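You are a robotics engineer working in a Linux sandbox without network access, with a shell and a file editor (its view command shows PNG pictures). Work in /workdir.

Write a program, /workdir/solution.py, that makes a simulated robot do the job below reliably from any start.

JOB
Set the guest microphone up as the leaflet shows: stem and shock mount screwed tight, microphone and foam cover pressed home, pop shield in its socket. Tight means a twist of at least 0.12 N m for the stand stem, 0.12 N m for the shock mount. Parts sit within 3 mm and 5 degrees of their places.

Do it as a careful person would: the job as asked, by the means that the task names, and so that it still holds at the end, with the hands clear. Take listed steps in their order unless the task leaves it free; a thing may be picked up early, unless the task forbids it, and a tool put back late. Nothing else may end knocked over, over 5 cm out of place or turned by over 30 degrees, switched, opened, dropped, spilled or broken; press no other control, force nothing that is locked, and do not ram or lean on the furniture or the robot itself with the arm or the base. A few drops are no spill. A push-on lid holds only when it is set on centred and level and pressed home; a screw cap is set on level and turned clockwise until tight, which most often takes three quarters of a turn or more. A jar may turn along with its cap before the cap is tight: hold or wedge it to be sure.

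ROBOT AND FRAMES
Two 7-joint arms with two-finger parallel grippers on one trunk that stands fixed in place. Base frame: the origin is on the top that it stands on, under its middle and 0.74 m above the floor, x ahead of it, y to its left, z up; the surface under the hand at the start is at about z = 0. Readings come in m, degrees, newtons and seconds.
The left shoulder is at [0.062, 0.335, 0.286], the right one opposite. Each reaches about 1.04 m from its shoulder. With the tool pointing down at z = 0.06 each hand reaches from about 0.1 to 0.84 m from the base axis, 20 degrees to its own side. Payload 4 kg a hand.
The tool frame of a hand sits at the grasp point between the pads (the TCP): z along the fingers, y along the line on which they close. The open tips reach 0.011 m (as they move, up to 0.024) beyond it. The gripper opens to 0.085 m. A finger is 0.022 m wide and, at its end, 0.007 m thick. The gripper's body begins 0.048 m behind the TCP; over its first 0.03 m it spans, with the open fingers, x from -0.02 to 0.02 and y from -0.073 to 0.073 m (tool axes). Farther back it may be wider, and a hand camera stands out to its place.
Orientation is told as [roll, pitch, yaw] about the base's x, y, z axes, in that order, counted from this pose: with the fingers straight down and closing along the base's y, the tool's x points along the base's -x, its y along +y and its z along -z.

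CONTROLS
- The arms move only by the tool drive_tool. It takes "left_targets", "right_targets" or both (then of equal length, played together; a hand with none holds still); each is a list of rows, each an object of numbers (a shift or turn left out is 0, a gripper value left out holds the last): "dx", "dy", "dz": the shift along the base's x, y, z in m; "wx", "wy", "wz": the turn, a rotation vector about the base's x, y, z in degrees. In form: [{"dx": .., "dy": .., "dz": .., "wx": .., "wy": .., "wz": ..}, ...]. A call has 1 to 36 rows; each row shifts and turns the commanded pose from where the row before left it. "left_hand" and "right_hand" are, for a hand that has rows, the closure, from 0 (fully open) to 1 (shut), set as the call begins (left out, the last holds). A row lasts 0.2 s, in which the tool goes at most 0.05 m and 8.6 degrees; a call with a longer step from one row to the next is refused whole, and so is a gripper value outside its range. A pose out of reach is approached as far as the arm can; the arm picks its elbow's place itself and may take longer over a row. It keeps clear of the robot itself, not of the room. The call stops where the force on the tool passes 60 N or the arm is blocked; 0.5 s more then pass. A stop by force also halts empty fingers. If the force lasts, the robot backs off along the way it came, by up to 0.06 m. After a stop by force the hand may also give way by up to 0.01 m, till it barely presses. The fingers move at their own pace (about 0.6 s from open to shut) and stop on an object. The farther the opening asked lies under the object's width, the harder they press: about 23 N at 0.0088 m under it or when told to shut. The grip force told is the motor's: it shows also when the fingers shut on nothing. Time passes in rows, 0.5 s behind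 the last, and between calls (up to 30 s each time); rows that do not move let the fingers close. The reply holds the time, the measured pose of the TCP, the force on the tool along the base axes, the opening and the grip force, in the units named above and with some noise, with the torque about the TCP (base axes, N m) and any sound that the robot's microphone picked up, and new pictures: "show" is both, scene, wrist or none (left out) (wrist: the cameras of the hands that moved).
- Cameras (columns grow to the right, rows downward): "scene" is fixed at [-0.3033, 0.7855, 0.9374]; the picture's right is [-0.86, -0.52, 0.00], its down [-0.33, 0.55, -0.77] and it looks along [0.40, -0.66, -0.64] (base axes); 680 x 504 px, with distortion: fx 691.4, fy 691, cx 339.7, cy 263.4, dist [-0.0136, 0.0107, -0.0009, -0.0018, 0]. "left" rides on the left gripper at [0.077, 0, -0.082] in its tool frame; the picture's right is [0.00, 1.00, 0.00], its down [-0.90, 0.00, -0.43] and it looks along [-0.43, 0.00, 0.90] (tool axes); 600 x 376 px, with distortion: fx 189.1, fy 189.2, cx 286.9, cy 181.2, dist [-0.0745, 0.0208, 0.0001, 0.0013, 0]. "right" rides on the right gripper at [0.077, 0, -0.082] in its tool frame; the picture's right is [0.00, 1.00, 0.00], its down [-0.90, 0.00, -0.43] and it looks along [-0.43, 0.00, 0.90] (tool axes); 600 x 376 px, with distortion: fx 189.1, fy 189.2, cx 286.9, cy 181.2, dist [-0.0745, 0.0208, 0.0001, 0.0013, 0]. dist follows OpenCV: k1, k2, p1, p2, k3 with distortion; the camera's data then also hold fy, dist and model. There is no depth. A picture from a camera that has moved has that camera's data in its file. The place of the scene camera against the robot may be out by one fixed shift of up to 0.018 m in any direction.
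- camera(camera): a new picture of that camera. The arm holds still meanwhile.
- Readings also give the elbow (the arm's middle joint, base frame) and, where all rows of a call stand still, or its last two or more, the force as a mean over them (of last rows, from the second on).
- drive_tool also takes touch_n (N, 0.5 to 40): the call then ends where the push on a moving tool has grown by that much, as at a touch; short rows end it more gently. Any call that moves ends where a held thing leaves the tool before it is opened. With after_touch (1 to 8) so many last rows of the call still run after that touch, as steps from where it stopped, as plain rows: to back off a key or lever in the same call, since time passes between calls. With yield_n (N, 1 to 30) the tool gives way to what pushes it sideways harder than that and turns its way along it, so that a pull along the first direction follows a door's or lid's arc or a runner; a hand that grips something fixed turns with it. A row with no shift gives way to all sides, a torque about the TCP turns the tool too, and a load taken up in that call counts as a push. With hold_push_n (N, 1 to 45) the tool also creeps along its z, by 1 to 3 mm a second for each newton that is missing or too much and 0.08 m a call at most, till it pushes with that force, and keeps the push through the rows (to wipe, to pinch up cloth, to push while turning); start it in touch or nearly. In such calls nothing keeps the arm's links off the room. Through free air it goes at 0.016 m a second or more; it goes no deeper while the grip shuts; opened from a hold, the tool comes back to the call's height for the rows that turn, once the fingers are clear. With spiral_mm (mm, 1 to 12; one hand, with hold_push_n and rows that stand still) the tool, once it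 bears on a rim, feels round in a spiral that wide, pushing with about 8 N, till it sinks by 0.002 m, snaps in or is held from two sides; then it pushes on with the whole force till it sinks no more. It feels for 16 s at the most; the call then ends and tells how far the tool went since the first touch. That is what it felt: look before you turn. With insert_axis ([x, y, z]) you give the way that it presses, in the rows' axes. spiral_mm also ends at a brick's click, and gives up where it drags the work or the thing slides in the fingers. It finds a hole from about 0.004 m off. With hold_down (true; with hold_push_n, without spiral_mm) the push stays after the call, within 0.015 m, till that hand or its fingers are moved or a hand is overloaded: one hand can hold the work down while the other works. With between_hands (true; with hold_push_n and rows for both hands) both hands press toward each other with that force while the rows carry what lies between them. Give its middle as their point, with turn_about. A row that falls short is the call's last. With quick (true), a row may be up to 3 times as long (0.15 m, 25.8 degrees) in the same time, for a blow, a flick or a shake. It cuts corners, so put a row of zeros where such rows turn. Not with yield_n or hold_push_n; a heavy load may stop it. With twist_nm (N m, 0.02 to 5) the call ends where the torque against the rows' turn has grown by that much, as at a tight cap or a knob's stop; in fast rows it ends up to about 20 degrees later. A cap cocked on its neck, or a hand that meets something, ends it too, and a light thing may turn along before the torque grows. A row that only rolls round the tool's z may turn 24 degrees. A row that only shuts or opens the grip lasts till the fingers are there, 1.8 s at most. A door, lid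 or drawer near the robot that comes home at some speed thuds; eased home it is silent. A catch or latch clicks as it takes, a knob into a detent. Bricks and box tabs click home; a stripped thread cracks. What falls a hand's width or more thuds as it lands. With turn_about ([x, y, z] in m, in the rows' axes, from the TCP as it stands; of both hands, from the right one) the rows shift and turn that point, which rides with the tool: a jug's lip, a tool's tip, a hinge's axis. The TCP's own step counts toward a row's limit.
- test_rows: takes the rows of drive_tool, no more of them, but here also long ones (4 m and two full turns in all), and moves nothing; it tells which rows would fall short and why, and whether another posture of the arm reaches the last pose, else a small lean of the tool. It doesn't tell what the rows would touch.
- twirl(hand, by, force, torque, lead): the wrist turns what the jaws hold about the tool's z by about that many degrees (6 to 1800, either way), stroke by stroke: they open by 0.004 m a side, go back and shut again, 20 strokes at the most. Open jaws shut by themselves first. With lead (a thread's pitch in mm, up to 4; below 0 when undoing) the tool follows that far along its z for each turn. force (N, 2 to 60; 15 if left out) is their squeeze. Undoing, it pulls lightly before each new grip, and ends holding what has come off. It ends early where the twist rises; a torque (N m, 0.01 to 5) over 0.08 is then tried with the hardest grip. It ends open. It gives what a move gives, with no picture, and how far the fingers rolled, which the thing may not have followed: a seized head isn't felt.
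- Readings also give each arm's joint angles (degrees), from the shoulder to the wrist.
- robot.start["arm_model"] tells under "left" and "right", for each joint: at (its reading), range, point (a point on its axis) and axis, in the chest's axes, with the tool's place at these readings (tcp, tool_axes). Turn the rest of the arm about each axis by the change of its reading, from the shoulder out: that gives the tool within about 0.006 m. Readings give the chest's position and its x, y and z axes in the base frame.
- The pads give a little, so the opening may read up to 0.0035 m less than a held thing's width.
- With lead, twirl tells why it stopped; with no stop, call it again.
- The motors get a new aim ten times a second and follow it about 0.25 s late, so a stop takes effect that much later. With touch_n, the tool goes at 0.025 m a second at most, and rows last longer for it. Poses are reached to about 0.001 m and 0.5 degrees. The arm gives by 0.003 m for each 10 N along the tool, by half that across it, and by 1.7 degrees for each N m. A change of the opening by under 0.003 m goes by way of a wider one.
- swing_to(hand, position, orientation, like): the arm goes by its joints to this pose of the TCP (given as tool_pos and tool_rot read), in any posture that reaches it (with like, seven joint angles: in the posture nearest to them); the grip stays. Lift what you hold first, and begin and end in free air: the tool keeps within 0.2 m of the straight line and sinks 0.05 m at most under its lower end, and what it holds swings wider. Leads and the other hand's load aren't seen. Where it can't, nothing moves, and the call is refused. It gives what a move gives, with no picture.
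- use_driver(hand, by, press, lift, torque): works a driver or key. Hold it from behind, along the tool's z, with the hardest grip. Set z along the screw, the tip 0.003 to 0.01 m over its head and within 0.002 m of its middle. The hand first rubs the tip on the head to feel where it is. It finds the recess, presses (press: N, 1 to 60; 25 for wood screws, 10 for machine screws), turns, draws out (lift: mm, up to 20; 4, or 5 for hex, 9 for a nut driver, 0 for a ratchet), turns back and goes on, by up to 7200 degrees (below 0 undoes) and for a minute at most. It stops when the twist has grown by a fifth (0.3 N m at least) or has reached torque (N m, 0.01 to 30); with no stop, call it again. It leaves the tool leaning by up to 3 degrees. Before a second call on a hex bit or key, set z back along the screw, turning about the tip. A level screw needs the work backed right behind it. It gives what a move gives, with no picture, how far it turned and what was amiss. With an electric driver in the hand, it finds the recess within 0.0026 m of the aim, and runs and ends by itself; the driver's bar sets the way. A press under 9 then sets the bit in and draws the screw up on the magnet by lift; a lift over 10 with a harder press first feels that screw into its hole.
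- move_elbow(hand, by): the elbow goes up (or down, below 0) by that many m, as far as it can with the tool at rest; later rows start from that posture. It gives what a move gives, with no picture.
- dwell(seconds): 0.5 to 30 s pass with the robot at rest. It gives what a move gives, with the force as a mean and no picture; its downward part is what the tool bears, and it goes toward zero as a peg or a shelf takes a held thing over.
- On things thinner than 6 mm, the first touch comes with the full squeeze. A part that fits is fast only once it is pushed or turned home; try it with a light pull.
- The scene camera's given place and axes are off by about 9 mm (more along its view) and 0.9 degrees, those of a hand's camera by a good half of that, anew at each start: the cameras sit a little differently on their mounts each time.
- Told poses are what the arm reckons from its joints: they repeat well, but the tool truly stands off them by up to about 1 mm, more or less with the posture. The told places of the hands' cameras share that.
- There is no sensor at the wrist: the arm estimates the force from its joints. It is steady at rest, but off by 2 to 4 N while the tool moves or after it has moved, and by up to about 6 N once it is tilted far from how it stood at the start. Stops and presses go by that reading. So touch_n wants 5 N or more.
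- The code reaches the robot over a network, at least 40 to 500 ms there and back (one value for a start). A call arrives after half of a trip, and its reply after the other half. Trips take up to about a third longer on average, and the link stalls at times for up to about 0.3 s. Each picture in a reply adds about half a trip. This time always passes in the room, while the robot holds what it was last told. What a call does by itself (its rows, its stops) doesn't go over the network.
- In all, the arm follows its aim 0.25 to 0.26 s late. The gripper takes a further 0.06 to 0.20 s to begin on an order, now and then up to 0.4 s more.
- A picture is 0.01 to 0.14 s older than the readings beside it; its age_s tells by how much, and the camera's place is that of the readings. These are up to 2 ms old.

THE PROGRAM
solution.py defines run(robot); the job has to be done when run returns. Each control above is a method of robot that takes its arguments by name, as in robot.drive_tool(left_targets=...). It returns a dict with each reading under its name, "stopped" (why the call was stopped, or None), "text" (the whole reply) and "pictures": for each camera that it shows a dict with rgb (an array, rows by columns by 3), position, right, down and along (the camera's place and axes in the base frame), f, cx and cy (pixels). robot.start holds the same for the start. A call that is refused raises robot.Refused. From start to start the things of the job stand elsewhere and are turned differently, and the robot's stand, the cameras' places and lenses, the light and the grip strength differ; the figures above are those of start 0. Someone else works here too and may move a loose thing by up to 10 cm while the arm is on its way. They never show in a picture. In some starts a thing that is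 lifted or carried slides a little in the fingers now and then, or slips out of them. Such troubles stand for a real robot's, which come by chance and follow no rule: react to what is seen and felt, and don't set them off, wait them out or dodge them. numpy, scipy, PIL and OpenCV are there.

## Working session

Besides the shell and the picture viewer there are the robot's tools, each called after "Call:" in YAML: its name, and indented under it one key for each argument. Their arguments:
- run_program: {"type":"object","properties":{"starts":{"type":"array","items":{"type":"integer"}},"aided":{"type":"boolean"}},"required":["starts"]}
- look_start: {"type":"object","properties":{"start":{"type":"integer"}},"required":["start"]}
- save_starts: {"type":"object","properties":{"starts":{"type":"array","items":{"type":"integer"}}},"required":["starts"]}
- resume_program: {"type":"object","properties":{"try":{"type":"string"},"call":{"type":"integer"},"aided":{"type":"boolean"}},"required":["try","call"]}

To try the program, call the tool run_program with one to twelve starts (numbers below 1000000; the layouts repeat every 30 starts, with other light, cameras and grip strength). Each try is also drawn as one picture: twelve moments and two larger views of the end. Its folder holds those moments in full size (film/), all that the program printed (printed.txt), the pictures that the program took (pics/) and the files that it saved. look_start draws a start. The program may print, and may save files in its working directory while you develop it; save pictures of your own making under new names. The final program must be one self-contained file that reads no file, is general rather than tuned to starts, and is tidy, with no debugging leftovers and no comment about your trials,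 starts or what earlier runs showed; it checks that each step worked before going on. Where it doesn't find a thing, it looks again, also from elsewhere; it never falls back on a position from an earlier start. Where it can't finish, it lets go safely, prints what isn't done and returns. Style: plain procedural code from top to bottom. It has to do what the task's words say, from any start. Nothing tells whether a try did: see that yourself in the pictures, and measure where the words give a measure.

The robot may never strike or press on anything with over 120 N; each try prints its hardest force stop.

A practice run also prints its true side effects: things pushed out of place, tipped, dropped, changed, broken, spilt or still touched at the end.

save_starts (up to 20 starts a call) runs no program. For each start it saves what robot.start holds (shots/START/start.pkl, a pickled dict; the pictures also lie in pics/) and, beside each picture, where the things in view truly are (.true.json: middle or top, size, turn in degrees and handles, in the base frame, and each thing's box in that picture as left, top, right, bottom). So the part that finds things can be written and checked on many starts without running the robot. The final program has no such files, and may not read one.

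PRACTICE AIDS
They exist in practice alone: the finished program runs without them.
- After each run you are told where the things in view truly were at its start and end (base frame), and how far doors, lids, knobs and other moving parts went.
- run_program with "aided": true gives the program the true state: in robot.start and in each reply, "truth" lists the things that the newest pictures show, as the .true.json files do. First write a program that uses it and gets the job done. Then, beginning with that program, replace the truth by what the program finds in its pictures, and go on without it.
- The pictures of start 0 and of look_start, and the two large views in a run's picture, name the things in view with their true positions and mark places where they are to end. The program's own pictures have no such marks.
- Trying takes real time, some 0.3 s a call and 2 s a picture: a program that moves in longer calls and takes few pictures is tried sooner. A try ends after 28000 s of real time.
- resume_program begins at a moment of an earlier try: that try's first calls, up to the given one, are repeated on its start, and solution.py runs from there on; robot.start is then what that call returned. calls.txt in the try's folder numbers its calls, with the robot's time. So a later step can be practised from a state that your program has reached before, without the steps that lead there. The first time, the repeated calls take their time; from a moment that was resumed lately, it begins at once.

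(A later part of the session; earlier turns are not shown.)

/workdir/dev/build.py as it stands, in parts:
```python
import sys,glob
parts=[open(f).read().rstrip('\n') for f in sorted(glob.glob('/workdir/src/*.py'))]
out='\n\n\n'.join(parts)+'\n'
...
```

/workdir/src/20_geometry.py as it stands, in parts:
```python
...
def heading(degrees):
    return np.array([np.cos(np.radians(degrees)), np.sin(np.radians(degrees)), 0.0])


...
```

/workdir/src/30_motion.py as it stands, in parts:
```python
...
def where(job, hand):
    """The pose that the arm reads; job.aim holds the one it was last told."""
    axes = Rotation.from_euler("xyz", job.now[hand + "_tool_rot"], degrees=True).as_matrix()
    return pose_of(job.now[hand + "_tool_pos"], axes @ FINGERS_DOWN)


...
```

Call:
run_program:
  starts: [0,1,2,3,4,5,7,8,9,10,11,12]
  aided: true

```text
start 0: the program ran to its end; ended at 273 s after 123 calls; force stops 0; side effects: none; picture: runs/019_start0/film.png
truly, at the start (base frame, m): stand foot middle [0.327, -0.141, 0.019], turned 57.0 degrees; pop shield middle [0.314, -0.43, 0.128], turned -93.0 degrees; stand stem middle [0.224, 0.343, 0.036], turned 118.0 degrees; shock mount middle [0.329, 0.303, 0.024], turned 122.0 degrees; guest microphone middle [0.169, -0.279, 0.058], turned -89.0 degrees; foam cover middle [0.199, -0.363, 0.027], turned -90.0 degrees; microphone leaflet middle [0.555, 0.009, 0.133], turned -89.0 degrees; parts block middle [0.316, -0.38, 0.019], turned -93.0 degrees
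truly, at the end (base frame, m): stand foot middle [0.327, -0.141, 0.019], turned 57.0 degrees; pop shield middle [0.314, -0.43, 0.128], turned -93.0 degrees; stand stem middle [0.224, 0.343, 0.036], turned 118.0 degrees; shock mount middle [0.329, 0.303, 0.024], turned 122.0 degrees; guest microphone middle [0.169, -0.279, 0.058], turned -89.0 degrees; foam cover middle [0.199, -0.363, 0.027], turned -90.0 degrees; parts block middle [0.316, -0.38, 0.019], turned -93.0 degrees; microphone leaflet middle [0.555, 0.009, 0.133], turned -89.0 degrees

start 1: the program ran to its end; ended at 255 s after 121 calls; force stops 0; side effects: none; picture: runs/019_start1/film.png
truly, at the start (base frame, m): stand foot middle [0.295, -0.279, 0.019], turned -173.0 degrees; pop shield middle [0.099, -0.544, 0.128], turned -82.0 degrees; stand stem middle [0.088, 0.16, 0.036], turned -109.0 degrees; shock mount middle [0.186, -0.021, 0.024], turned 146.0 degrees; guest microphone middle [0.154, -0.27, 0.058], turned -174.0 degrees; foam cover middle [0.357, -0.487, 0.027], turned -172.0 degrees; microphone leaflet middle [0.542, -0.189, 0.133], turned -85.0 degrees; peg board middle [0.195, 0.14, 0.011], turned -90.0 degrees
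truly, at the end (base frame, m): stand foot middle [0.249, -0.198, 0.019], turned -173.0 degrees; pop shield middle [0.099, -0.544, 0.128], turned -82.0 degrees; stand stem middle [0.088, 0.16, 0.036], turned -109.0 degrees; shock mount middle [0.186, -0.021, 0.024], turned 146.0 degrees; guest microphone middle [0.154, -0.27, 0.058], turned -174.0 degrees; foam cover middle [0.357, -0.487, 0.027], turned -172.0 degrees; peg board middle [0.195, 0.14, 0.011], turned -90.0 degrees; parts block middle [0.092, -0.495, 0.019], turned -82.0 degrees; microphone leaflet middle [0.542, -0.189, 0.133], turned -85.0 degrees

start 2: the program ran to its end; ended at 333 s after 132 calls; force stops 0; side effects: none; picture: runs/019_start2/film.png
truly, at the start (base frame, m): stand foot middle [0.285, -0.18, 0.019], turned -71.0 degrees; pop shield middle [0.321, -0.438, 0.128], turned -81.0 degrees; stand stem middle [0.252, 0.001, 0.048], turned -20.0 degrees; shock mount middle [0.356, 0.163, 0.024], turned 140.0 degrees; guest microphone middle [0.337, -0.529, 0.058], turned 18.0 degrees; foam cover middle [0.355, -0.032, 0.027], turned 4.0 degrees; microphone leaflet middle [0.539, -0.101, 0.133], turned -86.0 degrees; parts block middle [0.313, -0.388, 0.019], turned -81.0 degrees; peg board middle [0.213, 0.065, 0.011], turned -55.0 degrees
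truly, at the end (base frame, m): stand foot middle [0.275, -0.104, 0.019], turned -70.0 degrees; pop shield middle [0.321, -0.438, 0.128], turned -81.0 degrees; stand stem middle [0.252, 0.001, 0.048], turned -20.0 degrees; shock mount middle [0.356, 0.163, 0.024], turned 140.0 degrees; guest microphone middle [0.337, -0.529, 0.058], turned 18.0 degrees; foam cover middle [0.355, -0.032, 0.027], turned 4.0 degrees; peg board middle [0.213, 0.065, 0.011], turned -55.0 degrees; microphone leaflet middle [0.539, -0.101, 0.133], turned -86.0 degrees

start 3: the program ran to its end; ended at 257 s after 126 calls; force stops 0; side effects: none; picture: runs/019_start3/film.png
truly, at the start (base frame, m): stand foot middle [0.28, -0.031, 0.019], turned -61.0 degrees; pop shield middle [0.21, -0.423, 0.128], turned -95.0 degrees; stand stem middle [0.191, 0.128, 0.036], turned -149.0 degrees; shock mount middle [0.24, 0.209, 0.024], turned -66.0 degrees; guest microphone middle [0.117, -0.239, 0.058], turned -7.0 degrees; foam cover middle [0.124, -0.109, 0.027], turned -92.0 degrees; microphone leaflet middle [0.53, -0.033, 0.133], turned -83.0 degrees; peg board middle [0.305, 0.179, 0.011], turned -120.0 degrees; parts block middle [0.214, -0.373, 0.019], turned -95.0 degrees
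truly, at the end (base frame, m): stand foot middle [0.28, -0.031, 0.019], turned -61.0 degrees; pop shield middle [0.21, -0.423, 0.128], turned -95.0 degrees; stand stem middle [0.191, 0.128, 0.036], turned -149.0 degrees; guest microphone middle [0.117, -0.239, 0.058], turned -7.0 degrees; foam cover middle [0.124, -0.109, 0.027], turned -92.0 degrees; parts block middle [0.214, -0.373, 0.019], turned -95.0 degrees; peg board middle [0.305, 0.179, 0.011], turned -120.0 degrees; microphone leaflet middle [0.53, -0.033, 0.133], turned -83.0 degrees

start 4: the program ran to its end; ended at 300 s after 120 calls; force stops 0; side effects: none; picture: runs/019_start4/film.png
truly, at the start (base frame, m): stand foot middle [0.26, -0.27, 0.019], turned -139.0 degrees; pop shield middle [0.164, -0.533, 0.128], turned -65.0 degrees; stand stem middle [0.215, -0.025, 0.036], turned -67.0 degrees; guest microphone middle [0.299, -0.501, 0.058], turned -179.0 degrees; foam cover middle [0.139, -0.094, 0.027], turned -175.0 degrees; microphone leaflet middle [0.552, -0.12, 0.133], turned -83.0 degrees; parts block middle [0.143, -0.488, 0.019], turned -65.0 degrees
truly, at the end (base frame, m): stand foot middle [0.26, -0.27, 0.019], turned -139.0 degrees; pop shield middle [0.164, -0.533, 0.128], turned -65.0 degrees; stand stem middle [0.215, -0.025, 0.036], turned -67.0 degrees; shock mount middle [0.202, 0.271, 0.024], turned 22.0 degrees; guest microphone middle [0.299, -0.501, 0.058], turned -179.0 degrees; foam cover middle [0.193, -0.145, 0.027], turned -175.0 degrees; peg board middle [0.195, 0.14, 0.011], turned -90.0 degrees; microphone leaflet middle [0.552, -0.12, 0.133], turned -83.0 degrees; parts block middle [0.143, -0.488, 0.019], turned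 -65.0 degrees

start 5: the program ran to its end; ended at 291 s after 121 calls; force stops 0; side effects: none; picture: runs/019_start5/film.png
truly, at the start (base frame, m): stand foot middle [0.281, 0.173, 0.019], turned -6.0 degrees; pop shield middle [0.325, -0.326, 0.128], turned -103.0 degrees; stand stem middle [0.332, 0.282, 0.012], turned -171.0 degrees; shock mount middle [0.2, 0.428, 0.024], turned 91.0 degrees; guest microphone middle [0.223, -0.369, 0.058], turned 94.0 degrees; foam cover middle [0.154, 0.013, 0.027], turned 20.0 degrees; microphone leaflet middle [0.531, 0.207, 0.133], turned -98.0 degrees; peg board middle [0.267, 0.403, 0.011], turned -82.0 degrees; parts block middle [0.337, -0.277, 0.019], turned -103.0 degrees
truly, at the end (base frame, m): stand foot middle [0.281, 0.173, 0.019], turned -6.0 degrees; pop shield middle [0.325, -0.326, 0.128], turned -103.0 degrees; stand stem middle [0.332, 0.282, 0.012], turned -171.0 degrees; shock mount middle [0.2, 0.428, 0.024], turned 91.0 degrees; guest microphone middle [0.223, -0.369, 0.058], turned 94.0 degrees; foam cover middle [0.154, 0.013, 0.027], turned 20.0 degrees; peg board middle [0.267, 0.403, 0.011], turned -82.0 degrees; frame rail middle [0.3, 0.89, 0.011], turned 1.0 degrees

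start 7: the program ran to its end; ended at 268 s after 123 calls; force stops 0; side effects: none; picture: runs/019_start7/film.png
truly, at the start (base frame, m): stand foot middle [0.167, 0.06, 0.019], turned 176.0 degrees; pop shield middle [0.28, -0.316, 0.128], turned -118.0 degrees; stand stem middle [0.208, 0.489, 0.036], turned 160.0 degrees; shock mount middle [0.294, 0.19, 0.024], turned 64.0 degrees; guest microphone middle [0.088, -0.201, 0.058], turned -97.0 degrees; foam cover middle [0.251, -0.07, 0.027], turned -14.0 degrees; microphone leaflet middle [0.499, 0.073, 0.133], turned -90.0 degrees; peg board middle [0.195, 0.34, 0.011], turned -90.0 degrees
truly, at the end (base frame, m): stand foot middle [0.167, 0.06, 0.019], turned 176.0 degrees; pop shield middle [0.28, -0.316, 0.128], turned -118.0 degrees; stand stem middle [0.208, 0.489, 0.036], turned 160.0 degrees; shock mount middle [0.294, 0.19, 0.024], turned 64.0 degrees; guest microphone middle [0.088, -0.201, 0.058], turned -97.0 degrees; foam cover middle [0.251, -0.07, 0.027], turned -14.0 degrees; parts block middle [0.304, -0.272, 0.019], turned -118.0 degrees; microphone leaflet middle [0.499, 0.073, 0.133], turned -90.0 degrees; peg board middle [0.195, 0.34, 0.011], turned -90.0 degrees

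start 8: the program ran to its end; ended at 251 s after 123 calls; force stops 0; side effects: none; picture: runs/019_start8/film.png
truly, at the start (base frame, m): stand foot middle [0.331, -0.028, 0.019], turned -178.0 degrees; pop shield middle [0.243, -0.425, 0.128], turned -72.0 degrees; stand stem middle [0.05, 0.073, 0.036], turned 56.0 degrees; shock mount middle [0.202, -0.018, 0.024], turned 65.0 degrees; guest microphone middle [0.16, -0.24, 0.058], turned 8.0 degrees; foam cover middle [0.276, -0.176, 0.027], turned -92.0 degrees; microphone leaflet middle [0.581, -0.021, 0.133], turned -98.0 degrees; parts block middle [0.227, -0.377, 0.019], turned -72.0 degrees
truly, at the end (base frame, m): stand foot middle [0.331, -0.028, 0.019], turned -178.0 degrees; pop shield middle [0.243, -0.425, 0.128], turned -72.0 degrees; stand stem middle [0.05, 0.073, 0.036], turned 56.0 degrees; shock mount middle [0.142, 0.021, 0.024], turned 65.0 degrees; guest microphone middle [0.16, -0.24, 0.058], turned 8.0 degrees; foam cover middle [0.276, -0.176, 0.027], turned -92.0 degrees; parts block middle [0.227, -0.377, 0.019], turned -72.0 degrees; microphone leaflet middle [0.581, -0.021, 0.133], turned -98.0 degrees; peg board middle [0.135, 0.144, 0.011], turned -115.0 degrees

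start 9: the program ran to its end; ended at 297 s after 131 calls; force stops 0; side effects: none; picture: runs/019_start9/film.png
truly, at the start (base frame, m): stand foot middle [0.06, 0.161, 0.019], turned 115.0 degrees; pop shield middle [0.169, -0.234, 0.128], turned -81.0 degrees; stand stem middle [0.171, 0.544, 0.036], turned 99.0 degrees; shock mount middle [0.102, 0.493, 0.024], turned 23.0 degrees; guest microphone middle [0.149, -0.026, 0.058], turned 15.0 degrees; foam cover middle [0.221, -0.031, 0.027], turned -105.0 degrees; microphone leaflet middle [0.488, 0.006, 0.133], turned -105.0 degrees; frame rail middle [0.25, 0.94, 0.011], turned 1.0 degrees; frame rail middle [0.255, 0.995, 0.011], turned -1.0 degrees; teal block middle [0.245, 1.06, 0.038], turned -92.0 degrees; brown block middle [0.317, 1.08, 0.05], turned -87.0 degrees; parts block middle [0.161, -0.185, 0.019], turned -81.0 degrees; teal block middle [0.246, 1.13, 0.038], turned -85.0 degrees; peg board middle [0.195, 0.44, 0.011], turned -90.0 degrees
truly, at the end (base frame, m): stand foot middle [0.06, 0.161, 0.019], turned 115.0 degrees; pop shield middle [0.169, -0.234, 0.128], turned -81.0 degrees; stand stem middle [0.171, 0.544, 0.036], turned 99.0 degrees; shock mount middle [0.102, 0.493, 0.024], turned 23.0 degrees; guest microphone middle [0.149, -0.026, 0.058], turned 15.0 degrees; foam cover middle [0.221, -0.031, 0.027], turned -105.0 degrees; parts block middle [0.161, -0.185, 0.019], turned -81.0 degrees; microphone leaflet middle [0.488, 0.006, 0.133], turned -105.0 degrees

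start 10: the program ran to its end; ended at 297 s after 128 calls; force stops 0; side effects: none; picture: runs/019_start10/film.png
truly, at the start (base frame, m): stand foot middle [0.363, 0.152, 0.019], turned 105.0 degrees; pop shield middle [0.127, -0.162, 0.128], turned -104.0 degrees; stand stem middle [0.322, 0.341, 0.036], turned 90.0 degrees; shock mount middle [0.216, 0.125, 0.024], turned 129.0 degrees; guest microphone middle [0.321, -0.035, 0.058], turned -20.0 degrees; foam cover middle [0.125, 0.142, 0.027], turned -29.0 degrees; microphone leaflet middle [0.603, 0.052, 0.133], turned -84.0 degrees; peg board middle [0.244, 0.39, 0.011], turned -90.0 degrees; parts block middle [0.139, -0.113, 0.019], turned -104.0 degrees
truly, at the end (base frame, m): stand foot middle [0.363, 0.152, 0.019], turned 105.0 degrees; pop shield middle [0.127, -0.162, 0.128], turned -104.0 degrees; stand stem middle [0.322, 0.341, 0.036], turned 90.0 degrees; shock mount middle [0.216, 0.125, 0.024], turned 129.0 degrees; guest microphone middle [0.321, -0.035, 0.058], turned -20.0 degrees; foam cover middle [0.125, 0.142, 0.027], turned -29.0 degrees; parts block middle [0.139, -0.113, 0.019], turned -104.0 degrees

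start 11: the program ran to its end; ended at 295 s after 126 calls; force stops 0; side effects: none; picture: runs/019_start11/film.png
truly, at the start (base frame, m): stand foot middle [0.21, 0.117, 0.019], turned -101.0 degrees; pop shield middle [0.276, -0.287, 0.128], turned -124.0 degrees; stand stem middle [0.177, 0.231, 0.036], turned -152.0 degrees; shock mount middle [0.328, 0.303, 0.024], turned 51.0 degrees; guest microphone middle [0.419, -0.134, 0.019], turned 143.0 degrees; foam cover middle [0.219, -0.067, 0.027], turned -5.0 degrees; microphone leaflet middle [0.541, 0.083, 0.133], turned -80.0 degrees; parts block middle [0.304, -0.246, 0.019], turned -124.0 degrees; peg board middle [0.196, 0.338, 0.011], turned -77.0 degrees
truly, at the end (base frame, m): stand foot middle [0.276, 0.189, 0.019], turned -96.0 degrees; pop shield middle [0.276, -0.287, 0.128], turned -124.0 degrees; stand stem middle [0.177, 0.231, 0.036], turned -152.0 degrees; shock mount middle [0.328, 0.303, 0.024], turned 51.0 degrees; guest microphone middle [0.419, -0.134, 0.019], turned 143.0 degrees; foam cover middle [0.219, -0.067, 0.027], turned -5.0 degrees; parts block middle [0.304, -0.246, 0.019], turned -124.0 degrees; microphone leaflet middle [0.541, 0.083, 0.133], turned -80.0 degrees; peg board middle [0.196, 0.338, 0.011], turned -77.0 degrees

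start 12: the program ran to its end; ended at 286 s after 119 calls; force stops 0; side effects: none; picture: runs/019_start12/film.png
truly, at the start (base frame, m): stand foot middle [0.154, 0.1, 0.019], turned -107.0 degrees; pop shield middle [0.314, -0.152, 0.128], turned -75.0 degrees; stand stem middle [0.206, 0.222, 0.036], turned 7.0 degrees; shock mount middle [0.266, 0.36, 0.036], turned 90.0 degrees; guest microphone middle [0.143, -0.124, 0.058], turned -148.0 degrees; foam cover middle [0.135, -0.031, 0.027], turned -177.0 degrees; microphone leaflet middle [0.567, 0.074, 0.133], turned -85.0 degrees; parts block middle [0.301, -0.104, 0.019], turned -75.0 degrees; peg board middle [0.248, 0.371, 0.011], turned -103.0 degrees
truly, at the end (base frame, m): stand foot middle [0.154, 0.1, 0.019], turned -107.0 degrees; pop shield middle [0.314, -0.152, 0.128], turned -75.0 degrees; guest microphone middle [0.143, -0.124, 0.058], turned -148.0 degrees; foam cover middle [0.089, -0.058, 0.027], turned -177.0 degrees; parts block middle [0.301, -0.104, 0.019], turned -75.0 degrees
```

```bash
cd /workdir; grep -E "test_rows|REFUSED|stopped|Trace" runs/019_*/log.txt | sed -E 's/\{.rows.*\]\)\}//' | cut -c1-250 | head -20; grep -h swing runs/019_start0/log.txt | sed -E 's/\{pos.*like/like/; s/ F\[.*o0\.[0-9]+//' | cut -c1-170 | head -12
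```

```text
5 [8.5] swing l like: [36.027,-5.761,0.0,94.827,0.0,90.934,143.973]} -> p[0.2798,0.1701,0.3997] r[0.0,0.1,0.0] j[34,-6,-2,95,0,91,145]  
6 [12.9] swing r like: [36.027,-5.761,0.0,94.827,-0.0,90.934,143.973]} -> p[0.2799,-0.1704,0.3995] r[-0.1,0.1,0.0] j[39,-6,3,95,0,91,144]  
21 [37.5] swing l like: [25.0,-25.034,0.0,103.56,0.0,101.474,90.0]} -> p[0.1777,0.2749,0.4196] r[0.1,-0.2,65.1] j[26,-25,0,104,0,101,89]  
22 [44.9] swing l like: [-130.0,-25.034,0.0,103.56,0.0,101.474,90.0]} -> p[-0.0235,0.4293,0.4197] r[0.1,0.1,-140.0] j[-123,-25,4,104,1,102,86]  
23 [46.6] swing l like: [-135.0,-4.548,0.0,90.109,0.0,94.439,90.0]} -> p[-0.1383,0.5283,0.4197] r[0.0,0.3,-135.0] j[-129,-5,6,90,0,94,90]  
71 [145.7] swing r like: [25.0,-25.034,0.0,103.56,-0.0,101.474,90.0]} -> p[0.1781,-0.2752,0.4196] r[0.1,0.0,-65.0] j[26,-25,1,104,0,101,90]  
72 [153.1] swing r like: [-130.0,-25.034,0.0,103.56,-0.0,101.474,90.0]} -> p[-0.0234,-0.4296,0.4198] r[0.0,0.3,140.2] j[-123,-25,4,104,1,102,86]  
73 [154.9] swing r like: [-135.0,-4.548,0.0,90.109,-0.0,94.439,90.0]} -> p[-0.1381,-0.5276,0.4199] r[-0.1,0.2,134.9] j[-130,-5,5,90,0,94,90]  
74 [156.6] swing l like: [-130.0,-25.034,0.0,103.56,0.0,101.474,90.0]} -> p[-0.0235,0.4291,0.4195] r[0.0,-0.1,-140.1] j[-124,-25,3,104,1,102,87]  
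75 [164.0] swing l like: [25.0,-25.034,0.0,103.56,0.0,101.474,90.0]} -> p[0.1779,0.2752,0.4197] r[0.1,-0.1,65.0] j[26,-25,1,104,0,102,90]  
95 [204.0] swing l like: [56.993,48.064,0.0,22.893,0.0,109.043,153.007]} -> p[0.3919,-0.1813,0.3594] r[0.2,0.0,-29.9] j[56,48,-3,23,2,109,152]  
```

Call:
run_program:
  starts: [13,14,16,17,18,19,20,21,22,23,24,26]
  aided: true

```text
start 13: the program ran to its end; ended at 297 s after 128 calls; force stops 0; side effects: none; picture: runs/020_start13/film.png
truly, at the start (base frame, m): stand foot middle [0.212, -0.209, 0.019], turned -43.0 degrees; pop shield middle [0.243, -0.588, 0.128], turned -84.0 degrees; stand stem middle [0.181, 0.013, 0.036], turned 36.0 degrees; shock mount middle [0.321, -0.048, 0.024], turned 22.0 degrees; guest microphone middle [0.23, -0.388, 0.058], turned -76.0 degrees; foam cover middle [0.377, -0.434, 0.027], turned -170.0 degrees; parts block middle [0.237, -0.538, 0.019], turned -84.0 degrees; microphone leaflet middle [0.583, -0.277, 0.133], turned -90.0 degrees; peg board middle [0.244, 0.09, 0.011], turned -90.0 degrees
truly, at the end (base frame, m): stand foot middle [0.212, -0.209, 0.019], turned -43.0 degrees; pop shield middle [0.243, -0.588, 0.128], turned -84.0 degrees; shock mount middle [0.392, -0.107, 0.024], turned 19.0 degrees; guest microphone middle [0.23, -0.388, 0.058], turned -76.0 degrees; foam cover middle [0.377, -0.434, 0.027], turned -170.0 degrees; parts block middle [0.237, -0.538, 0.019], turned -84.0 degrees; microphone leaflet middle [0.583, -0.277, 0.133], turned -90.0 degrees

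start 14: the program ran to its end; ended at 235 s after 121 calls; force stops 0; side effects: none; picture: runs/020_start14/film.png
truly, at the start (base frame, m): stand foot middle [0.318, -0.12, 0.019], turned -123.0 degrees; pop shield middle [0.3, -0.536, 0.128], turned -78.0 degrees; stand stem middle [0.164, 0.268, 0.036], turned 93.0 degrees; shock mount middle [0.225, 0.038, 0.024], turned -110.0 degrees; guest microphone middle [0.148, -0.195, 0.058], turned -4.0 degrees; foam cover middle [0.319, -0.305, 0.027], turned 14.0 degrees; microphone leaflet middle [0.565, -0.027, 0.133], turned -102.0 degrees; peg board middle [0.245, 0.19, 0.011], turned -90.0 degrees; parts block middle [0.289, -0.488, 0.019], turned -78.0 degrees
truly, at the end (base frame, m): stand foot middle [0.318, -0.12, 0.019], turned -123.0 degrees; pop shield middle [0.3, -0.536, 0.128], turned -78.0 degrees; stand stem middle [0.164, 0.268, 0.036], turned 93.0 degrees; shock mount middle [0.225, 0.038, 0.024], turned -110.0 degrees; guest microphone middle [0.148, -0.195, 0.058], turned -4.0 degrees; foam cover middle [0.319, -0.305, 0.027], turned 14.0 degrees; peg board middle [0.245, 0.19, 0.011], turned -90.0 degrees; parts block middle [0.289, -0.488, 0.019], turned -78.0 degrees; microphone leaflet middle [0.565, -0.027, 0.133], turned -102.0 degrees

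start 16: the program ran to its end; ended at 246 s after 120 calls; force stops 0; side effects: none; picture: runs/020_start16/film.png
truly, at the start (base frame, m): stand foot middle [0.235, -0.245, 0.019], turned 16.0 degrees; pop shield middle [0.168, -0.507, 0.128], turned -103.0 degrees; stand stem middle [0.218, 0.273, 0.036], turned -46.0 degrees; shock mount middle [0.292, -0.023, 0.024], turned 106.0 degrees; guest microphone middle [0.298, -0.422, 0.058], turned -101.0 degrees; foam cover middle [0.05, -0.172, 0.027], turned 154.0 degrees; microphone leaflet middle [0.524, -0.057, 0.133], turned -74.0 degrees; parts block middle [0.18, -0.459, 0.019], turned -103.0 degrees
truly, at the end (base frame, m): stand foot middle [0.235, -0.245, 0.019], turned 16.0 degrees; pop shield middle [0.168, -0.507, 0.128], turned -103.0 degrees; stand stem middle [0.218, 0.273, 0.036], turned -46.0 degrees; shock mount middle [0.292, -0.023, 0.024], turned 106.0 degrees; guest microphone middle [0.298, -0.422, 0.058], turned -101.0 degrees; foam cover middle [0.05, -0.172, 0.027], turned 154.0 degrees; parts block middle [0.18, -0.459, 0.019], turned -103.0 degrees; peg board middle [0.195, 0.14, 0.011], turned -90.0 degrees

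start 17: the program ran to its end; ended at 257 s after 121 calls; force stops 0; side effects: none; picture: runs/020_start17/film.png
truly, at the start (base frame, m): stand foot middle [0.16, -0.142, 0.019], turned 76.0 degrees; pop shield middle [0.321, -0.4, 0.128], turned -64.0 degrees; stand stem middle [0.169, 0.151, 0.036], turned -105.0 degrees; shock mount middle [0.298, 0.157, 0.024], turned 95.0 degrees; guest microphone middle [0.169, 0.008, 0.058], turned -174.0 degrees; microphone leaflet middle [0.509, -0.014, 0.133], turned -105.0 degrees; parts block middle [0.299, -0.355, 0.019], turned -64.0 degrees; peg board middle [0.244, 0.29, 0.011], turned -90.0 degrees
truly, at the end (base frame, m): stand foot middle [0.16, -0.142, 0.019], turned 76.0 degrees; pop shield middle [0.321, -0.4, 0.128], turned -64.0 degrees; stand stem middle [0.169, 0.151, 0.036], turned -105.0 degrees; shock mount middle [0.346, 0.174, 0.024], turned 94.0 degrees; guest microphone middle [0.169, 0.008, 0.058], turned -174.0 degrees; foam cover middle [0.174, -0.305, 0.027], turned 89.0 degrees; parts block middle [0.299, -0.355, 0.019], turned -64.0 degrees; microphone leaflet middle [0.509, -0.014, 0.133], turned -105.0 degrees

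start 18: the program ran to its end; ended at 284 s after 120 calls; force stops 0; side effects: none; picture: runs/020_start18/film.png
truly, at the start (base frame, m): stand foot middle [0.195, -0.065, 0.019], turned 179.0 degrees; pop shield middle [0.215, -0.475, 0.128], turned -68.0 degrees; stand stem middle [0.254, 0.214, 0.048], turned 121.0 degrees; shock mount middle [0.101, 0.087, 0.024], turned 161.0 degrees; guest microphone middle [0.194, -0.43, 0.07], turned -89.0 degrees; foam cover middle [0.136, -0.2, 0.027], turned -72.0 degrees; microphone leaflet middle [0.481, -0.232, 0.133], turned -101.0 degrees; peg board middle [0.288, 0.215, 0.011], turned -69.0 degrees; parts block middle [0.197, -0.429, 0.019], turned -68.0 degrees
truly, at the end (base frame, m): stand foot middle [0.195, -0.065, 0.019], turned 179.0 degrees; pop shield middle [0.215, -0.475, 0.128], turned -68.0 degrees; stand stem middle [0.254, 0.214, 0.048], turned 121.0 degrees; shock mount middle [0.101, 0.087, 0.024], turned 161.0 degrees; guest microphone middle [0.194, -0.43, 0.07], turned -89.0 degrees; foam cover middle [0.136, -0.2, 0.027], turned -72.0 degrees; microphone leaflet middle [0.481, -0.232, 0.133], turned -101.0 degrees; parts block middle [0.197, -0.429, 0.019], turned -68.0 degrees; peg board middle [0.288, 0.215, 0.011], turned -69.0 degrees

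start 19: the program ran to its end; ended at 256 s after 129 calls; force stops 0; side effects: none; picture: runs/020_start19/film.png
truly, at the start (base frame, m): stand foot middle [0.336, -0.083, 0.019], turned -28.0 degrees; pop shield middle [0.373, -0.514, 0.128], turned -96.0 degrees; stand stem middle [0.321, 0.299, 0.036], turned -83.0 degrees; shock mount middle [0.153, 0.057, 0.024], turned -2.0 degrees; guest microphone middle [0.323, -0.251, 0.058], turned 18.0 degrees; foam cover middle [0.149, -0.224, 0.027], turned -97.0 degrees; microphone leaflet middle [0.565, -0.031, 0.133], turned -93.0 degrees; parts block middle [0.379, -0.465, 0.019], turned -96.0 degrees; peg board middle [0.188, 0.191, 0.011], turned -76.0 degrees
truly, at the end (base frame, m): stand foot middle [0.336, -0.083, 0.019], turned -28.0 degrees; pop shield middle [0.373, -0.514, 0.128], turned -96.0 degrees; stand stem middle [0.321, 0.299, 0.036], turned -83.0 degrees; shock mount middle [0.153, 0.057, 0.024], turned -2.0 degrees; guest microphone middle [0.323, -0.251, 0.058], turned 18.0 degrees; foam cover middle [0.149, -0.224, 0.027], turned -97.0 degrees; parts block middle [0.379, -0.465, 0.019], turned -96.0 degrees; microphone leaflet middle [0.565, -0.031, 0.133], turned -93.0 degrees

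start 20: the program ran to its end; ended at 306 s after 124 calls; force stops 0; side effects: none; picture: runs/020_start20/film.png
truly, at the start (base frame, m): stand foot middle [0.269, -0.074, 0.019], turned -41.0 degrees; pop shield middle [0.266, -0.437, 0.128], turned -118.0 degrees; stand stem middle [0.361, 0.156, 0.036], turned -56.0 degrees; shock mount middle [0.142, 0.235, 0.024], turned 46.0 degrees; guest microphone middle [0.161, -0.379, 0.058], turned -76.0 degrees; foam cover middle [0.18, -0.226, 0.027], turned -151.0 degrees; microphone leaflet middle [0.562, -0.015, 0.133], turned -105.0 degrees; parts block middle [0.289, -0.393, 0.019], turned -118.0 degrees
truly, at the end (base frame, m): stand foot middle [0.269, -0.074, 0.019], turned -41.0 degrees; pop shield middle [0.266, -0.437, 0.128], turned -118.0 degrees; stand stem middle [0.361, 0.156, 0.036], turned -56.0 degrees; shock mount middle [0.142, 0.235, 0.024], turned 46.0 degrees; guest microphone middle [0.161, -0.379, 0.058], turned -76.0 degrees; foam cover middle [0.18, -0.226, 0.027], turned -151.0 degrees; parts block middle [0.289, -0.393, 0.019], turned -118.0 degrees; microphone leaflet middle [0.562, -0.015, 0.133], turned -105.0 degrees

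start 21: the program ran to its end; ended at 266 s after 127 calls; force stops 0; side effects: none; picture: runs/020_start21/film.png
truly, at the start (base frame, m): stand foot middle [0.304, -0.231, 0.019], turned 57.0 degrees; pop shield middle [0.242, -0.638, 0.128], turned -99.0 degrees; stand stem middle [0.366, -0.042, 0.036], turned 30.0 degrees; shock mount middle [0.178, 0.09, 0.036], turned 147.0 degrees; guest microphone middle [0.192, -0.384, 0.058], turned -63.0 degrees; foam cover middle [0.364, -0.402, 0.027], turned 51.0 degrees; microphone leaflet middle [0.557, -0.221, 0.133], turned -91.0 degrees; parts block middle [0.25, -0.589, 0.019], turned -99.0 degrees
truly, at the end (base frame, m): stand foot middle [0.304, -0.231, 0.019], turned 57.0 degrees; pop shield middle [0.242, -0.638, 0.128], turned -99.0 degrees; stand stem middle [0.366, -0.042, 0.036], turned 30.0 degrees; shock mount middle [0.178, 0.09, 0.036], turned 147.0 degrees; guest microphone middle [0.192, -0.384, 0.058], turned -63.0 degrees; foam cover middle [0.364, -0.402, 0.027], turned 51.0 degrees; microphone leaflet middle [0.557, -0.221, 0.133], turned -91.0 degrees; parts block middle [0.25, -0.589, 0.019], turned -99.0 degrees; peg board middle [0.167, 0.112, 0.011], turned -124.0 degrees

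start 22: the program ran to its end; ended at 281 s after 130 calls; force stops 0; side effects: none; picture: runs/020_start22/film.png
truly, at the start (base frame, m): stand foot middle [0.231, 0.031, 0.019], turned 85.0 degrees; pop shield middle [0.134, -0.223, 0.128], turned -85.0 degrees; stand stem middle [0.305, 0.492, 0.036], turned -34.0 degrees; shock mount middle [0.272, 0.218, 0.024], turned -128.0 degrees; guest microphone middle [0.363, -0.232, 0.058], turned 46.0 degrees; foam cover middle [0.161, 0.211, 0.027], turned -71.0 degrees; microphone leaflet middle [0.504, 0.173, 0.133], turned -94.0 degrees; peg board middle [0.244, 0.39, 0.011], turned -90.0 degrees; parts block middle [0.129, -0.174, 0.019], turned -85.0 degrees
truly, at the end (base frame, m): stand foot middle [0.231, 0.031, 0.019], turned 85.0 degrees; pop shield middle [0.134, -0.223, 0.128], turned -85.0 degrees; stand stem middle [0.305, 0.492, 0.036], turned -34.0 degrees; shock mount middle [0.272, 0.218, 0.024], turned -128.0 degrees; guest microphone middle [0.363, -0.232, 0.058], turned 46.0 degrees; foam cover middle [0.201, 0.179, 0.027], turned -68.0 degrees; parts block middle [0.129, -0.174, 0.019], turned -85.0 degrees

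start 23: the program ran to its end; ended at 321 s after 118 calls; force stops 0; side effects: none; picture: runs/020_start23/film.png
truly, at the start (base frame, m): stand foot middle [0.273, 0.2, 0.019], turned 80.0 degrees; pop shield middle [0.314, -0.109, 0.128], turned -116.0 degrees; stand stem middle [0.237, 0.324, 0.036], turned -99.0 degrees; shock mount middle [0.091, 0.433, 0.036], turned -86.0 degrees; guest microphone middle [0.151, -0.164, 0.058], turned 9.0 degrees; foam cover middle [0.114, 0.182, 0.027], turned -39.0 degrees; parts block middle [0.336, -0.064, 0.019], turned -116.0 degrees; microphone leaflet middle [0.581, 0.223, 0.133], turned -99.0 degrees; peg board middle [0.137, 0.502, 0.011], turned -106.0 degrees
truly, at the end (base frame, m): stand foot middle [0.273, 0.2, 0.019], turned 80.0 degrees; pop shield middle [0.314, -0.109, 0.128], turned -116.0 degrees; stand stem middle [0.237, 0.324, 0.036], turned -99.0 degrees; shock mount middle [0.091, 0.433, 0.036], turned -86.0 degrees; guest microphone middle [0.151, -0.164, 0.058], turned 9.0 degrees; foam cover middle [0.114, 0.182, 0.027], turned -39.0 degrees; parts block middle [0.336, -0.064, 0.019], turned -116.0 degrees

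start 24: the program ran to its end; ended at 279 s after 124 calls; force stops 0; side effects: none; picture: runs/020_start24/film.png
truly, at the start (base frame, m): stand foot middle [0.241, -0.195, 0.019], turned 15.0 degrees; pop shield middle [0.267, -0.576, 0.128], turned -60.0 degrees; stand stem middle [0.154, 0.053, 0.036], turned -159.0 degrees; shock mount middle [0.155, 0.165, 0.024], turned 88.0 degrees; guest microphone middle [0.213, -0.527, 0.07], turned -6.0 degrees; foam cover middle [0.278, -0.334, 0.027], turned -111.0 degrees; microphone leaflet middle [0.504, -0.095, 0.133], turned -89.0 degrees; peg board middle [0.244, 0.09, 0.011], turned -90.0 degrees; parts block middle [0.242, -0.532, 0.019], turned -60.0 degrees
truly, at the end (base frame, m): stand foot middle [0.213, -0.134, 0.019], turned 13.0 degrees; pop shield middle [0.267, -0.576, 0.128], turned -60.0 degrees; stand stem middle [0.154, 0.053, 0.036], turned -159.0 degrees; shock mount middle [0.155, 0.165, 0.024], turned 88.0 degrees; guest microphone middle [0.213, -0.527, 0.07], turned -6.0 degrees; foam cover middle [0.278, -0.334, 0.027], turned -111.0 degrees; microphone leaflet middle [0.504, -0.095, 0.133], turned -89.0 degrees; peg board middle [0.244, 0.09, 0.011], turned -90.0 degrees; parts block middle [0.242, -0.532, 0.019], turned -60.0 degrees

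start 26: the program ran to its end; ended at 240 s after 118 calls; force stops 0; side effects: none; picture: runs/020_start26/film.png
truly, at the start (base frame, m): stand foot middle [0.374, -0.099, 0.019], turned -172.0 degrees; pop shield middle [0.27, -0.602, 0.128], turned -75.0 degrees; stand stem middle [0.137, 0.025, 0.012], turned -51.0 degrees; shock mount middle [0.068, 0.197, 0.027], turned 37.0 degrees; guest microphone middle [0.365, -0.219, 0.058], turned -95.0 degrees; foam cover middle [0.181, -0.343, 0.027], turned 95.0 degrees; microphone leaflet middle [0.601, -0.257, 0.133], turned -95.0 degrees; parts block middle [0.257, -0.554, 0.019], turned -75.0 degrees; peg board middle [0.178, 0.097, 0.011], turned -52.0 degrees
truly, at the end (base frame, m): stand foot middle [0.42, -0.071, 0.019], turned -176.0 degrees; pop shield middle [0.27, -0.602, 0.128], turned -75.0 degrees; stand stem middle [0.137, 0.025, 0.012], turned -51.0 degrees; shock mount middle [0.068, 0.197, 0.027], turned 37.0 degrees; guest microphone middle [0.365, -0.219, 0.058], turned -95.0 degrees; foam cover middle [0.181, -0.343, 0.027], turned 95.0 degrees; parts block middle [0.257, -0.554, 0.019], turned -75.0 degrees; microphone leaflet middle [0.601, -0.257, 0.133], turned -95.0 degrees; peg board middle [0.178, 0.097, 0.011], turned -52.0 degrees
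```

```bash
cd /workdir
cat > dev/data.py <<'E'
import pickle,glob,sys,re,numpy as np,cv2
from types import SimpleNamespace as NS
FULL={'foot':'stand foot','stem':'stand stem','mount':'shock mount','mic':'guest microphone','foam':'foam cover','shield':'pop shield','leaflet':'microphone leaflet'}
def load(d):
    out=[]
    with open(f'/workdir/runs/{d}/views.pkl','rb') as h:
        while True:
            try: v=pickle.load(h)
            except EOFError: return out
            v['rgb']=cv2.imdecode(v['rgb'],1); v['lens']=NS(**v['lens']); out.append(NS(**v))
def dirs():
    D={}
    for d in sorted(glob.glob('/workdir/runs/01[89]_*')+glob.glob('/workdir/runs/020_*')): D[int(d.split('start')[1])]=d.split('/')[-1]
    return dict(sorted(D.items()))
def src(G,upto='9'):
    for f in sorted(glob.glob('/workdir/src/*.py')):
        if f.split('/')[-1]<upto: exec(compile(open(f).read(),f,'exec'),G)
def mont(ims,cols,out,labels=None):
    H=max(i.shape[0] for i in ims);W=max(i.shape[1] for i in ims); rows=(len(ims)+cols-1)//cols
    M=np.zeros((rows*H,cols*W,3),np.uint8)
    for k,i in enumerate(ims):
        i=np.ascontiguousarray(i[...,::-1])
        if labels: cv2.putText(i,str(labels[k]),(3,12),0,0.4,(0,255,255),1)
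        M[k//cols*H:k//cols*H+i.shape[0],k%cols*W:k%cols*W+i.shape[1]]=i
    cv2.imwrite(out,M)
E
cat >> src/40_cameras.py <<'E'


def aim_camera(view, correction):
    """Sets the view's place and axes: those told, corrected by a shift and a turn in the camera's own frame."""
    view.place = view.told_place + view.told_axes @ correction[:3]
    view.axes = view.told_axes @ Rotation.from_rotvec(correction[3:]).as_matrix()
    return view


def project(view, points):
    """Pixels of points; those behind the camera or far outside its field come out far off the picture."""
    local = (points - view.place) @ view.axes
    depth = np.maximum(local[..., 2], 1e-4)
    x, y = local[..., 0] / depth, local[..., 1] / depth
    k1, k2, p1, p2, k3 = view.lens.dist
    square = np.minimum(x * x + y * y, 6.0)
    scale = 1 + square * (k1 + square * (k2 + square * k3))
    bent = np.stack([x * scale + 2 * p1 * x * y + p2 * (square + 2 * x * x),
                     y * scale + 2 * p2 * x * y + p1 * (square + 2 * y * y)], axis=-1)
    return np.where(square[..., None] < 6, bent * view.lens.focal + view.lens.middle, -1000.0)


def sample(image, pixels, outside=0.0):
    """The image's values at pixels of any array shape, interpolated."""
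    flat = pixels.reshape(-1, 2).astype(np.float32)
    padded = np.resize(flat, (len(flat) // 1000 + 1, 1000, 2))
    values = cv2.remap(image, padded, None, cv2.INTER_LINEAR, borderValue=(outside,) * 4)
    return values.reshape(-1, *image.shape[2:])[:len(flat)].reshape(*pixels.shape[:-1], *image.shape[2:])
E
cat > /tmp/v.py <<'E'
import sys; sys.path.insert(0,'/workdir/dev'); from data import *; src(globals())
D=dirs(); ims=[];lab=[]
for n in ('foot','stem','mount','mic','foam','shield'):
    for s,k in ((0,0),(2,2),(5,1),(11,2),(12,1),(26,2),(18,0),(21,2)):
        V=[v for v in load(D[s]) if v.tag==(n if n!='foot' else 'calib')]
        v=V[min(k,len(V)-1)]; aim_camera(v,np.zeros(6)); c=np.array(v.truth[FULL[n]]['centre'])+[0,0,0.05*(n=='shield')]; u=project(v,c)
        w={'foot':190,'stem':70,'mount':90,'mic':100,'foam':90,'shield':130}[n]
        ims.append(cv2.resize(cv2.getRectSubPix(v.rgb,(w,w),tuple(map(float,u))),(230,230),interpolation=cv2.INTER_CUBIC)); lab.append(s)
mont(ims,8,'/tmp/a.png',lab)
E
python /tmp/v.py; grep -E "REFUSED|stopped|Trace" runs/020_*/log.txt | cut -c1-250 | head
```

```text
(no output)
```

View /tmp/a.png

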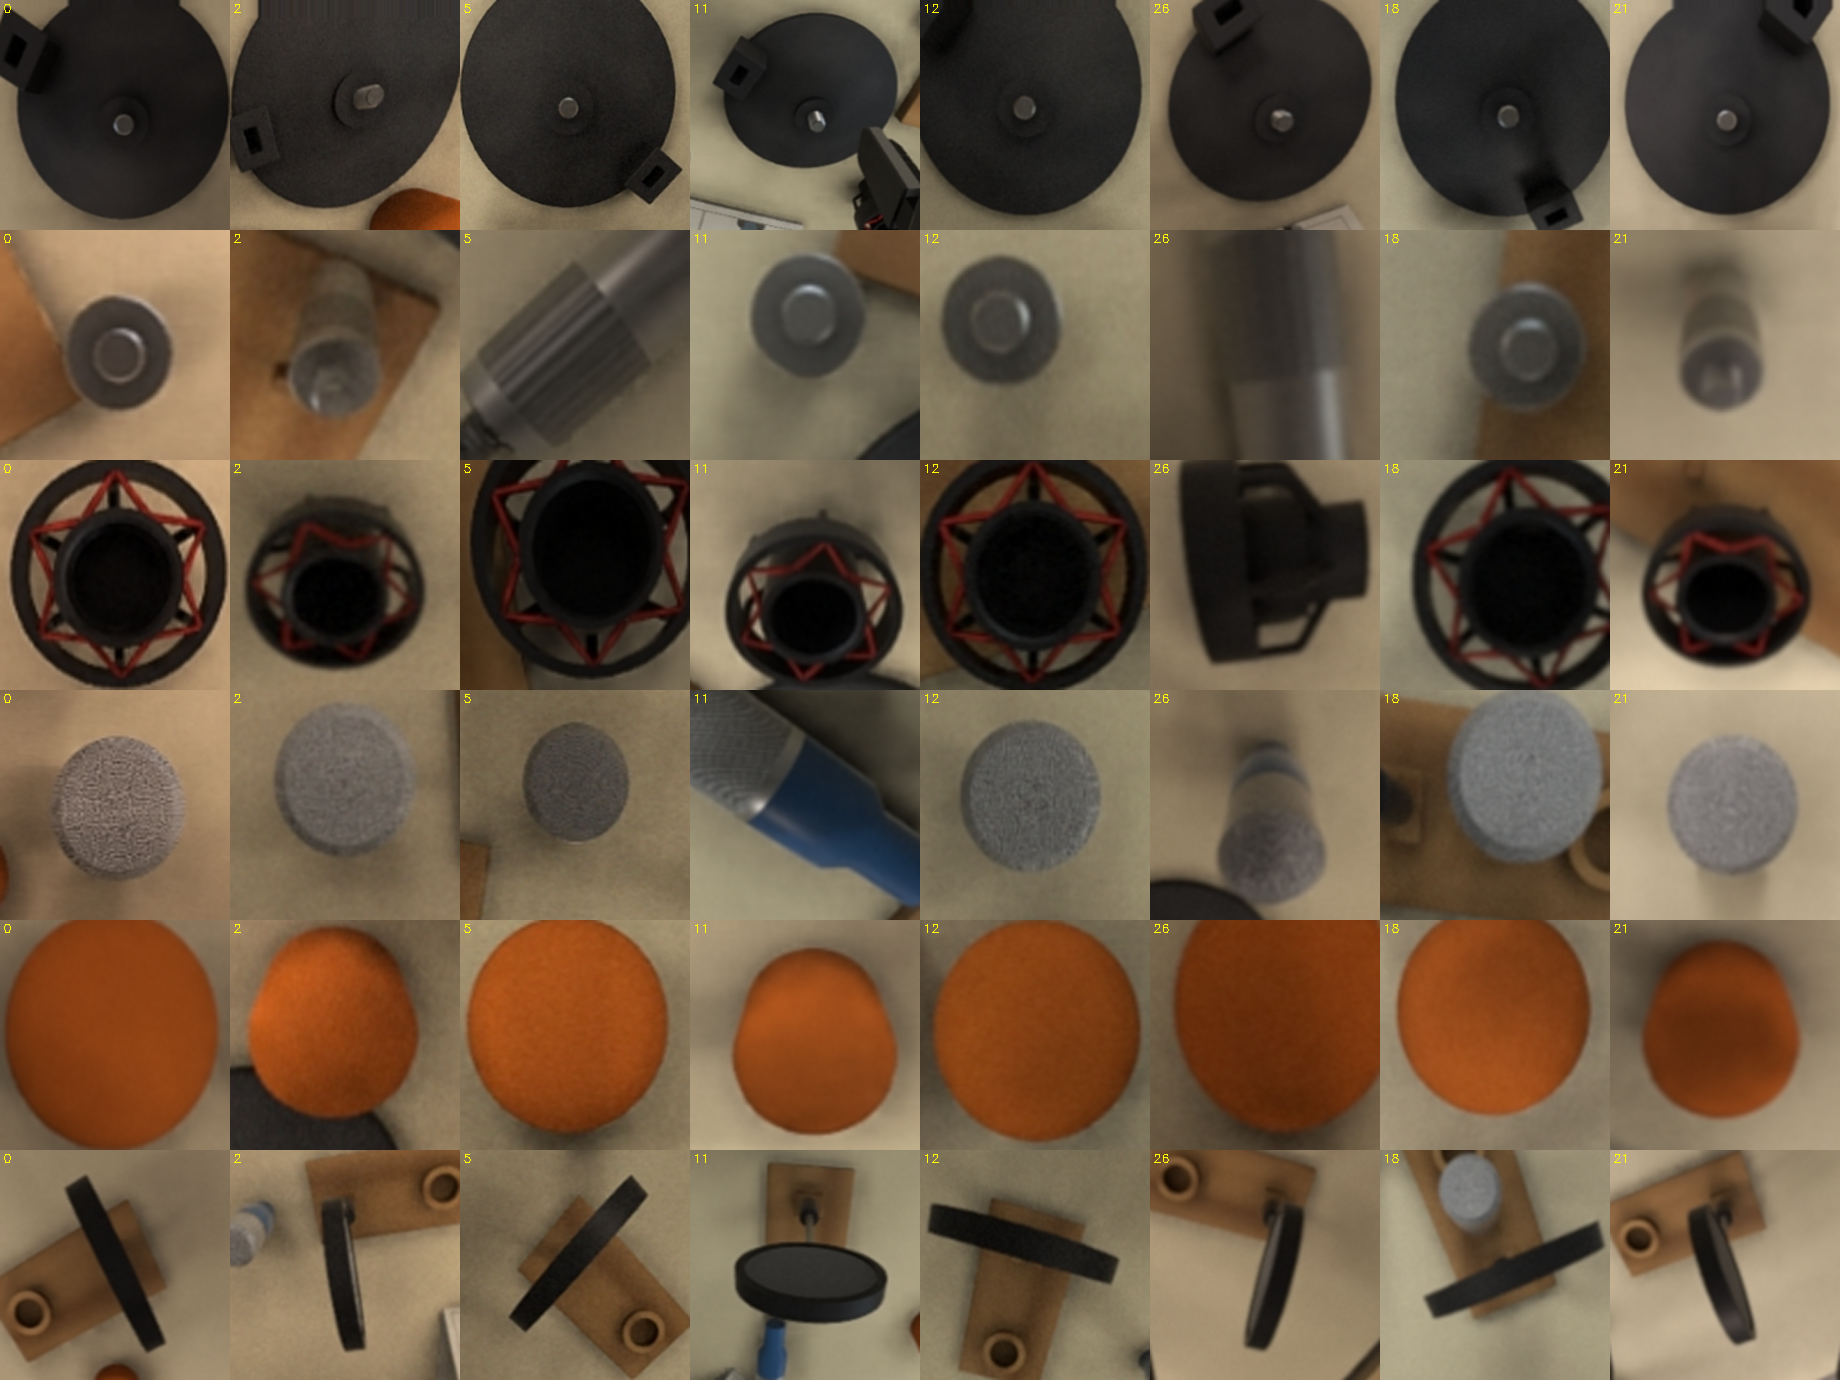

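```bash
cd /workdir; cat > /tmp/v.py <<'E'
import sys; sys.path.insert(0,'/workdir/dev'); from data import *; src(globals())
D=dirs(); ims=[];lab=[]
# rectify lying parts on the horizontal plane through the axis, 0.25 mm/px
for s,n,L in ((5,'stem',.072),(26,'stem',.072),(26,'mount',.048),(11,'mic',.115),(6,'mic',.115)):
    V=[v for v in load(D[s]) if v.tag==n]; v=V[0]; aim_camera(v,np.zeros(6)); t=v.truth[FULL[n]]; c=np.array(t['centre']); print(s,n,t)
    u=heading(t['yaw']); w=heading(t['yaw']+90)
    A,B=np.meshgrid(np.arange(-.075,.075,.00025),np.arange(-.04,.04,.00025))
    im=sample(v.rgb,project(v,c+A[...,None]*u+B[...,None]*w)); im=np.clip((im/255.)**0.7*255,0,255).astype(np.uint8).copy()
    for x in range(0,600,40): cv2.line(im,(x,310),(x,320),(255,255,0))
    ims.append(im); lab.append(f'{s} {n}')
for s,k in ((5,1),(0,0),(21,2),(2,2)):
    v=[v for v in load(D[s]) if v.tag=='calib'][k]; aim_camera(v,np.zeros(6)); t=v.truth['stand foot']; u=heading(t['yaw']); w=heading(t['yaw']+90); c=np.array(t['centre'])*[1,1,0]-0.0025*u+[0,0,0.035]+0.04*u
    A,B=np.meshgrid(np.arange(-.06,.06,.0002),np.arange(-.032,.032,.0002))
    im=sample(v.rgb,project(v,c+A[...,None]*u+B[...,None]*w)); im=np.clip((im/255.)**0.5*255,0,255).astype(np.uint8).copy()
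    for x in range(0,600,50): cv2.line(im,(x,310),(x,320),(255,255,0))
    ims.append(im); lab.append(f'{s} foot')
mont(ims,3,'/tmp/a.png',lab)
E
python /tmp/v.py
```

```text
5 stem {'name': 'stand stem', 'centre': [0.332, 0.282, 0.012], 'size': [0.023, 0.023, 0.072], 'yaw': -171.0, 'tilt': 90, 'foot_top_z': [-0.005, 0.028]}
26 stem {'name': 'stand stem', 'centre': [0.137, 0.025, 0.012], 'size': [0.023, 0.023, 0.072], 'yaw': -51.0, 'tilt': 90, 'foot_top_z': [-0.002, 0.025]}
26 mount {'name': 'shock mount', 'centre': [0.068, 0.197, 0.027], 'size': [0.055, 0.055, 0.048], 'yaw': 37.0, 'tilt': 90, 'foot_top_z': [-0.012, 0.065]}
11 mic {'name': 'guest microphone', 'centre': [0.419, -0.134, 0.019], 'size': [0.038, 0.037, 0.115], 'yaw': 143.0, 'tilt': 90, 'foot_top_z': [-0.007, 0.045]}
6 mic {'name': 'guest microphone', 'centre': [0.148, -0.327, 0.019], 'size': [0.038, 0.037, 0.115], 'yaw': -176.0, 'tilt': 90, 'foot_top_z': [-0.006, 0.044]}
```

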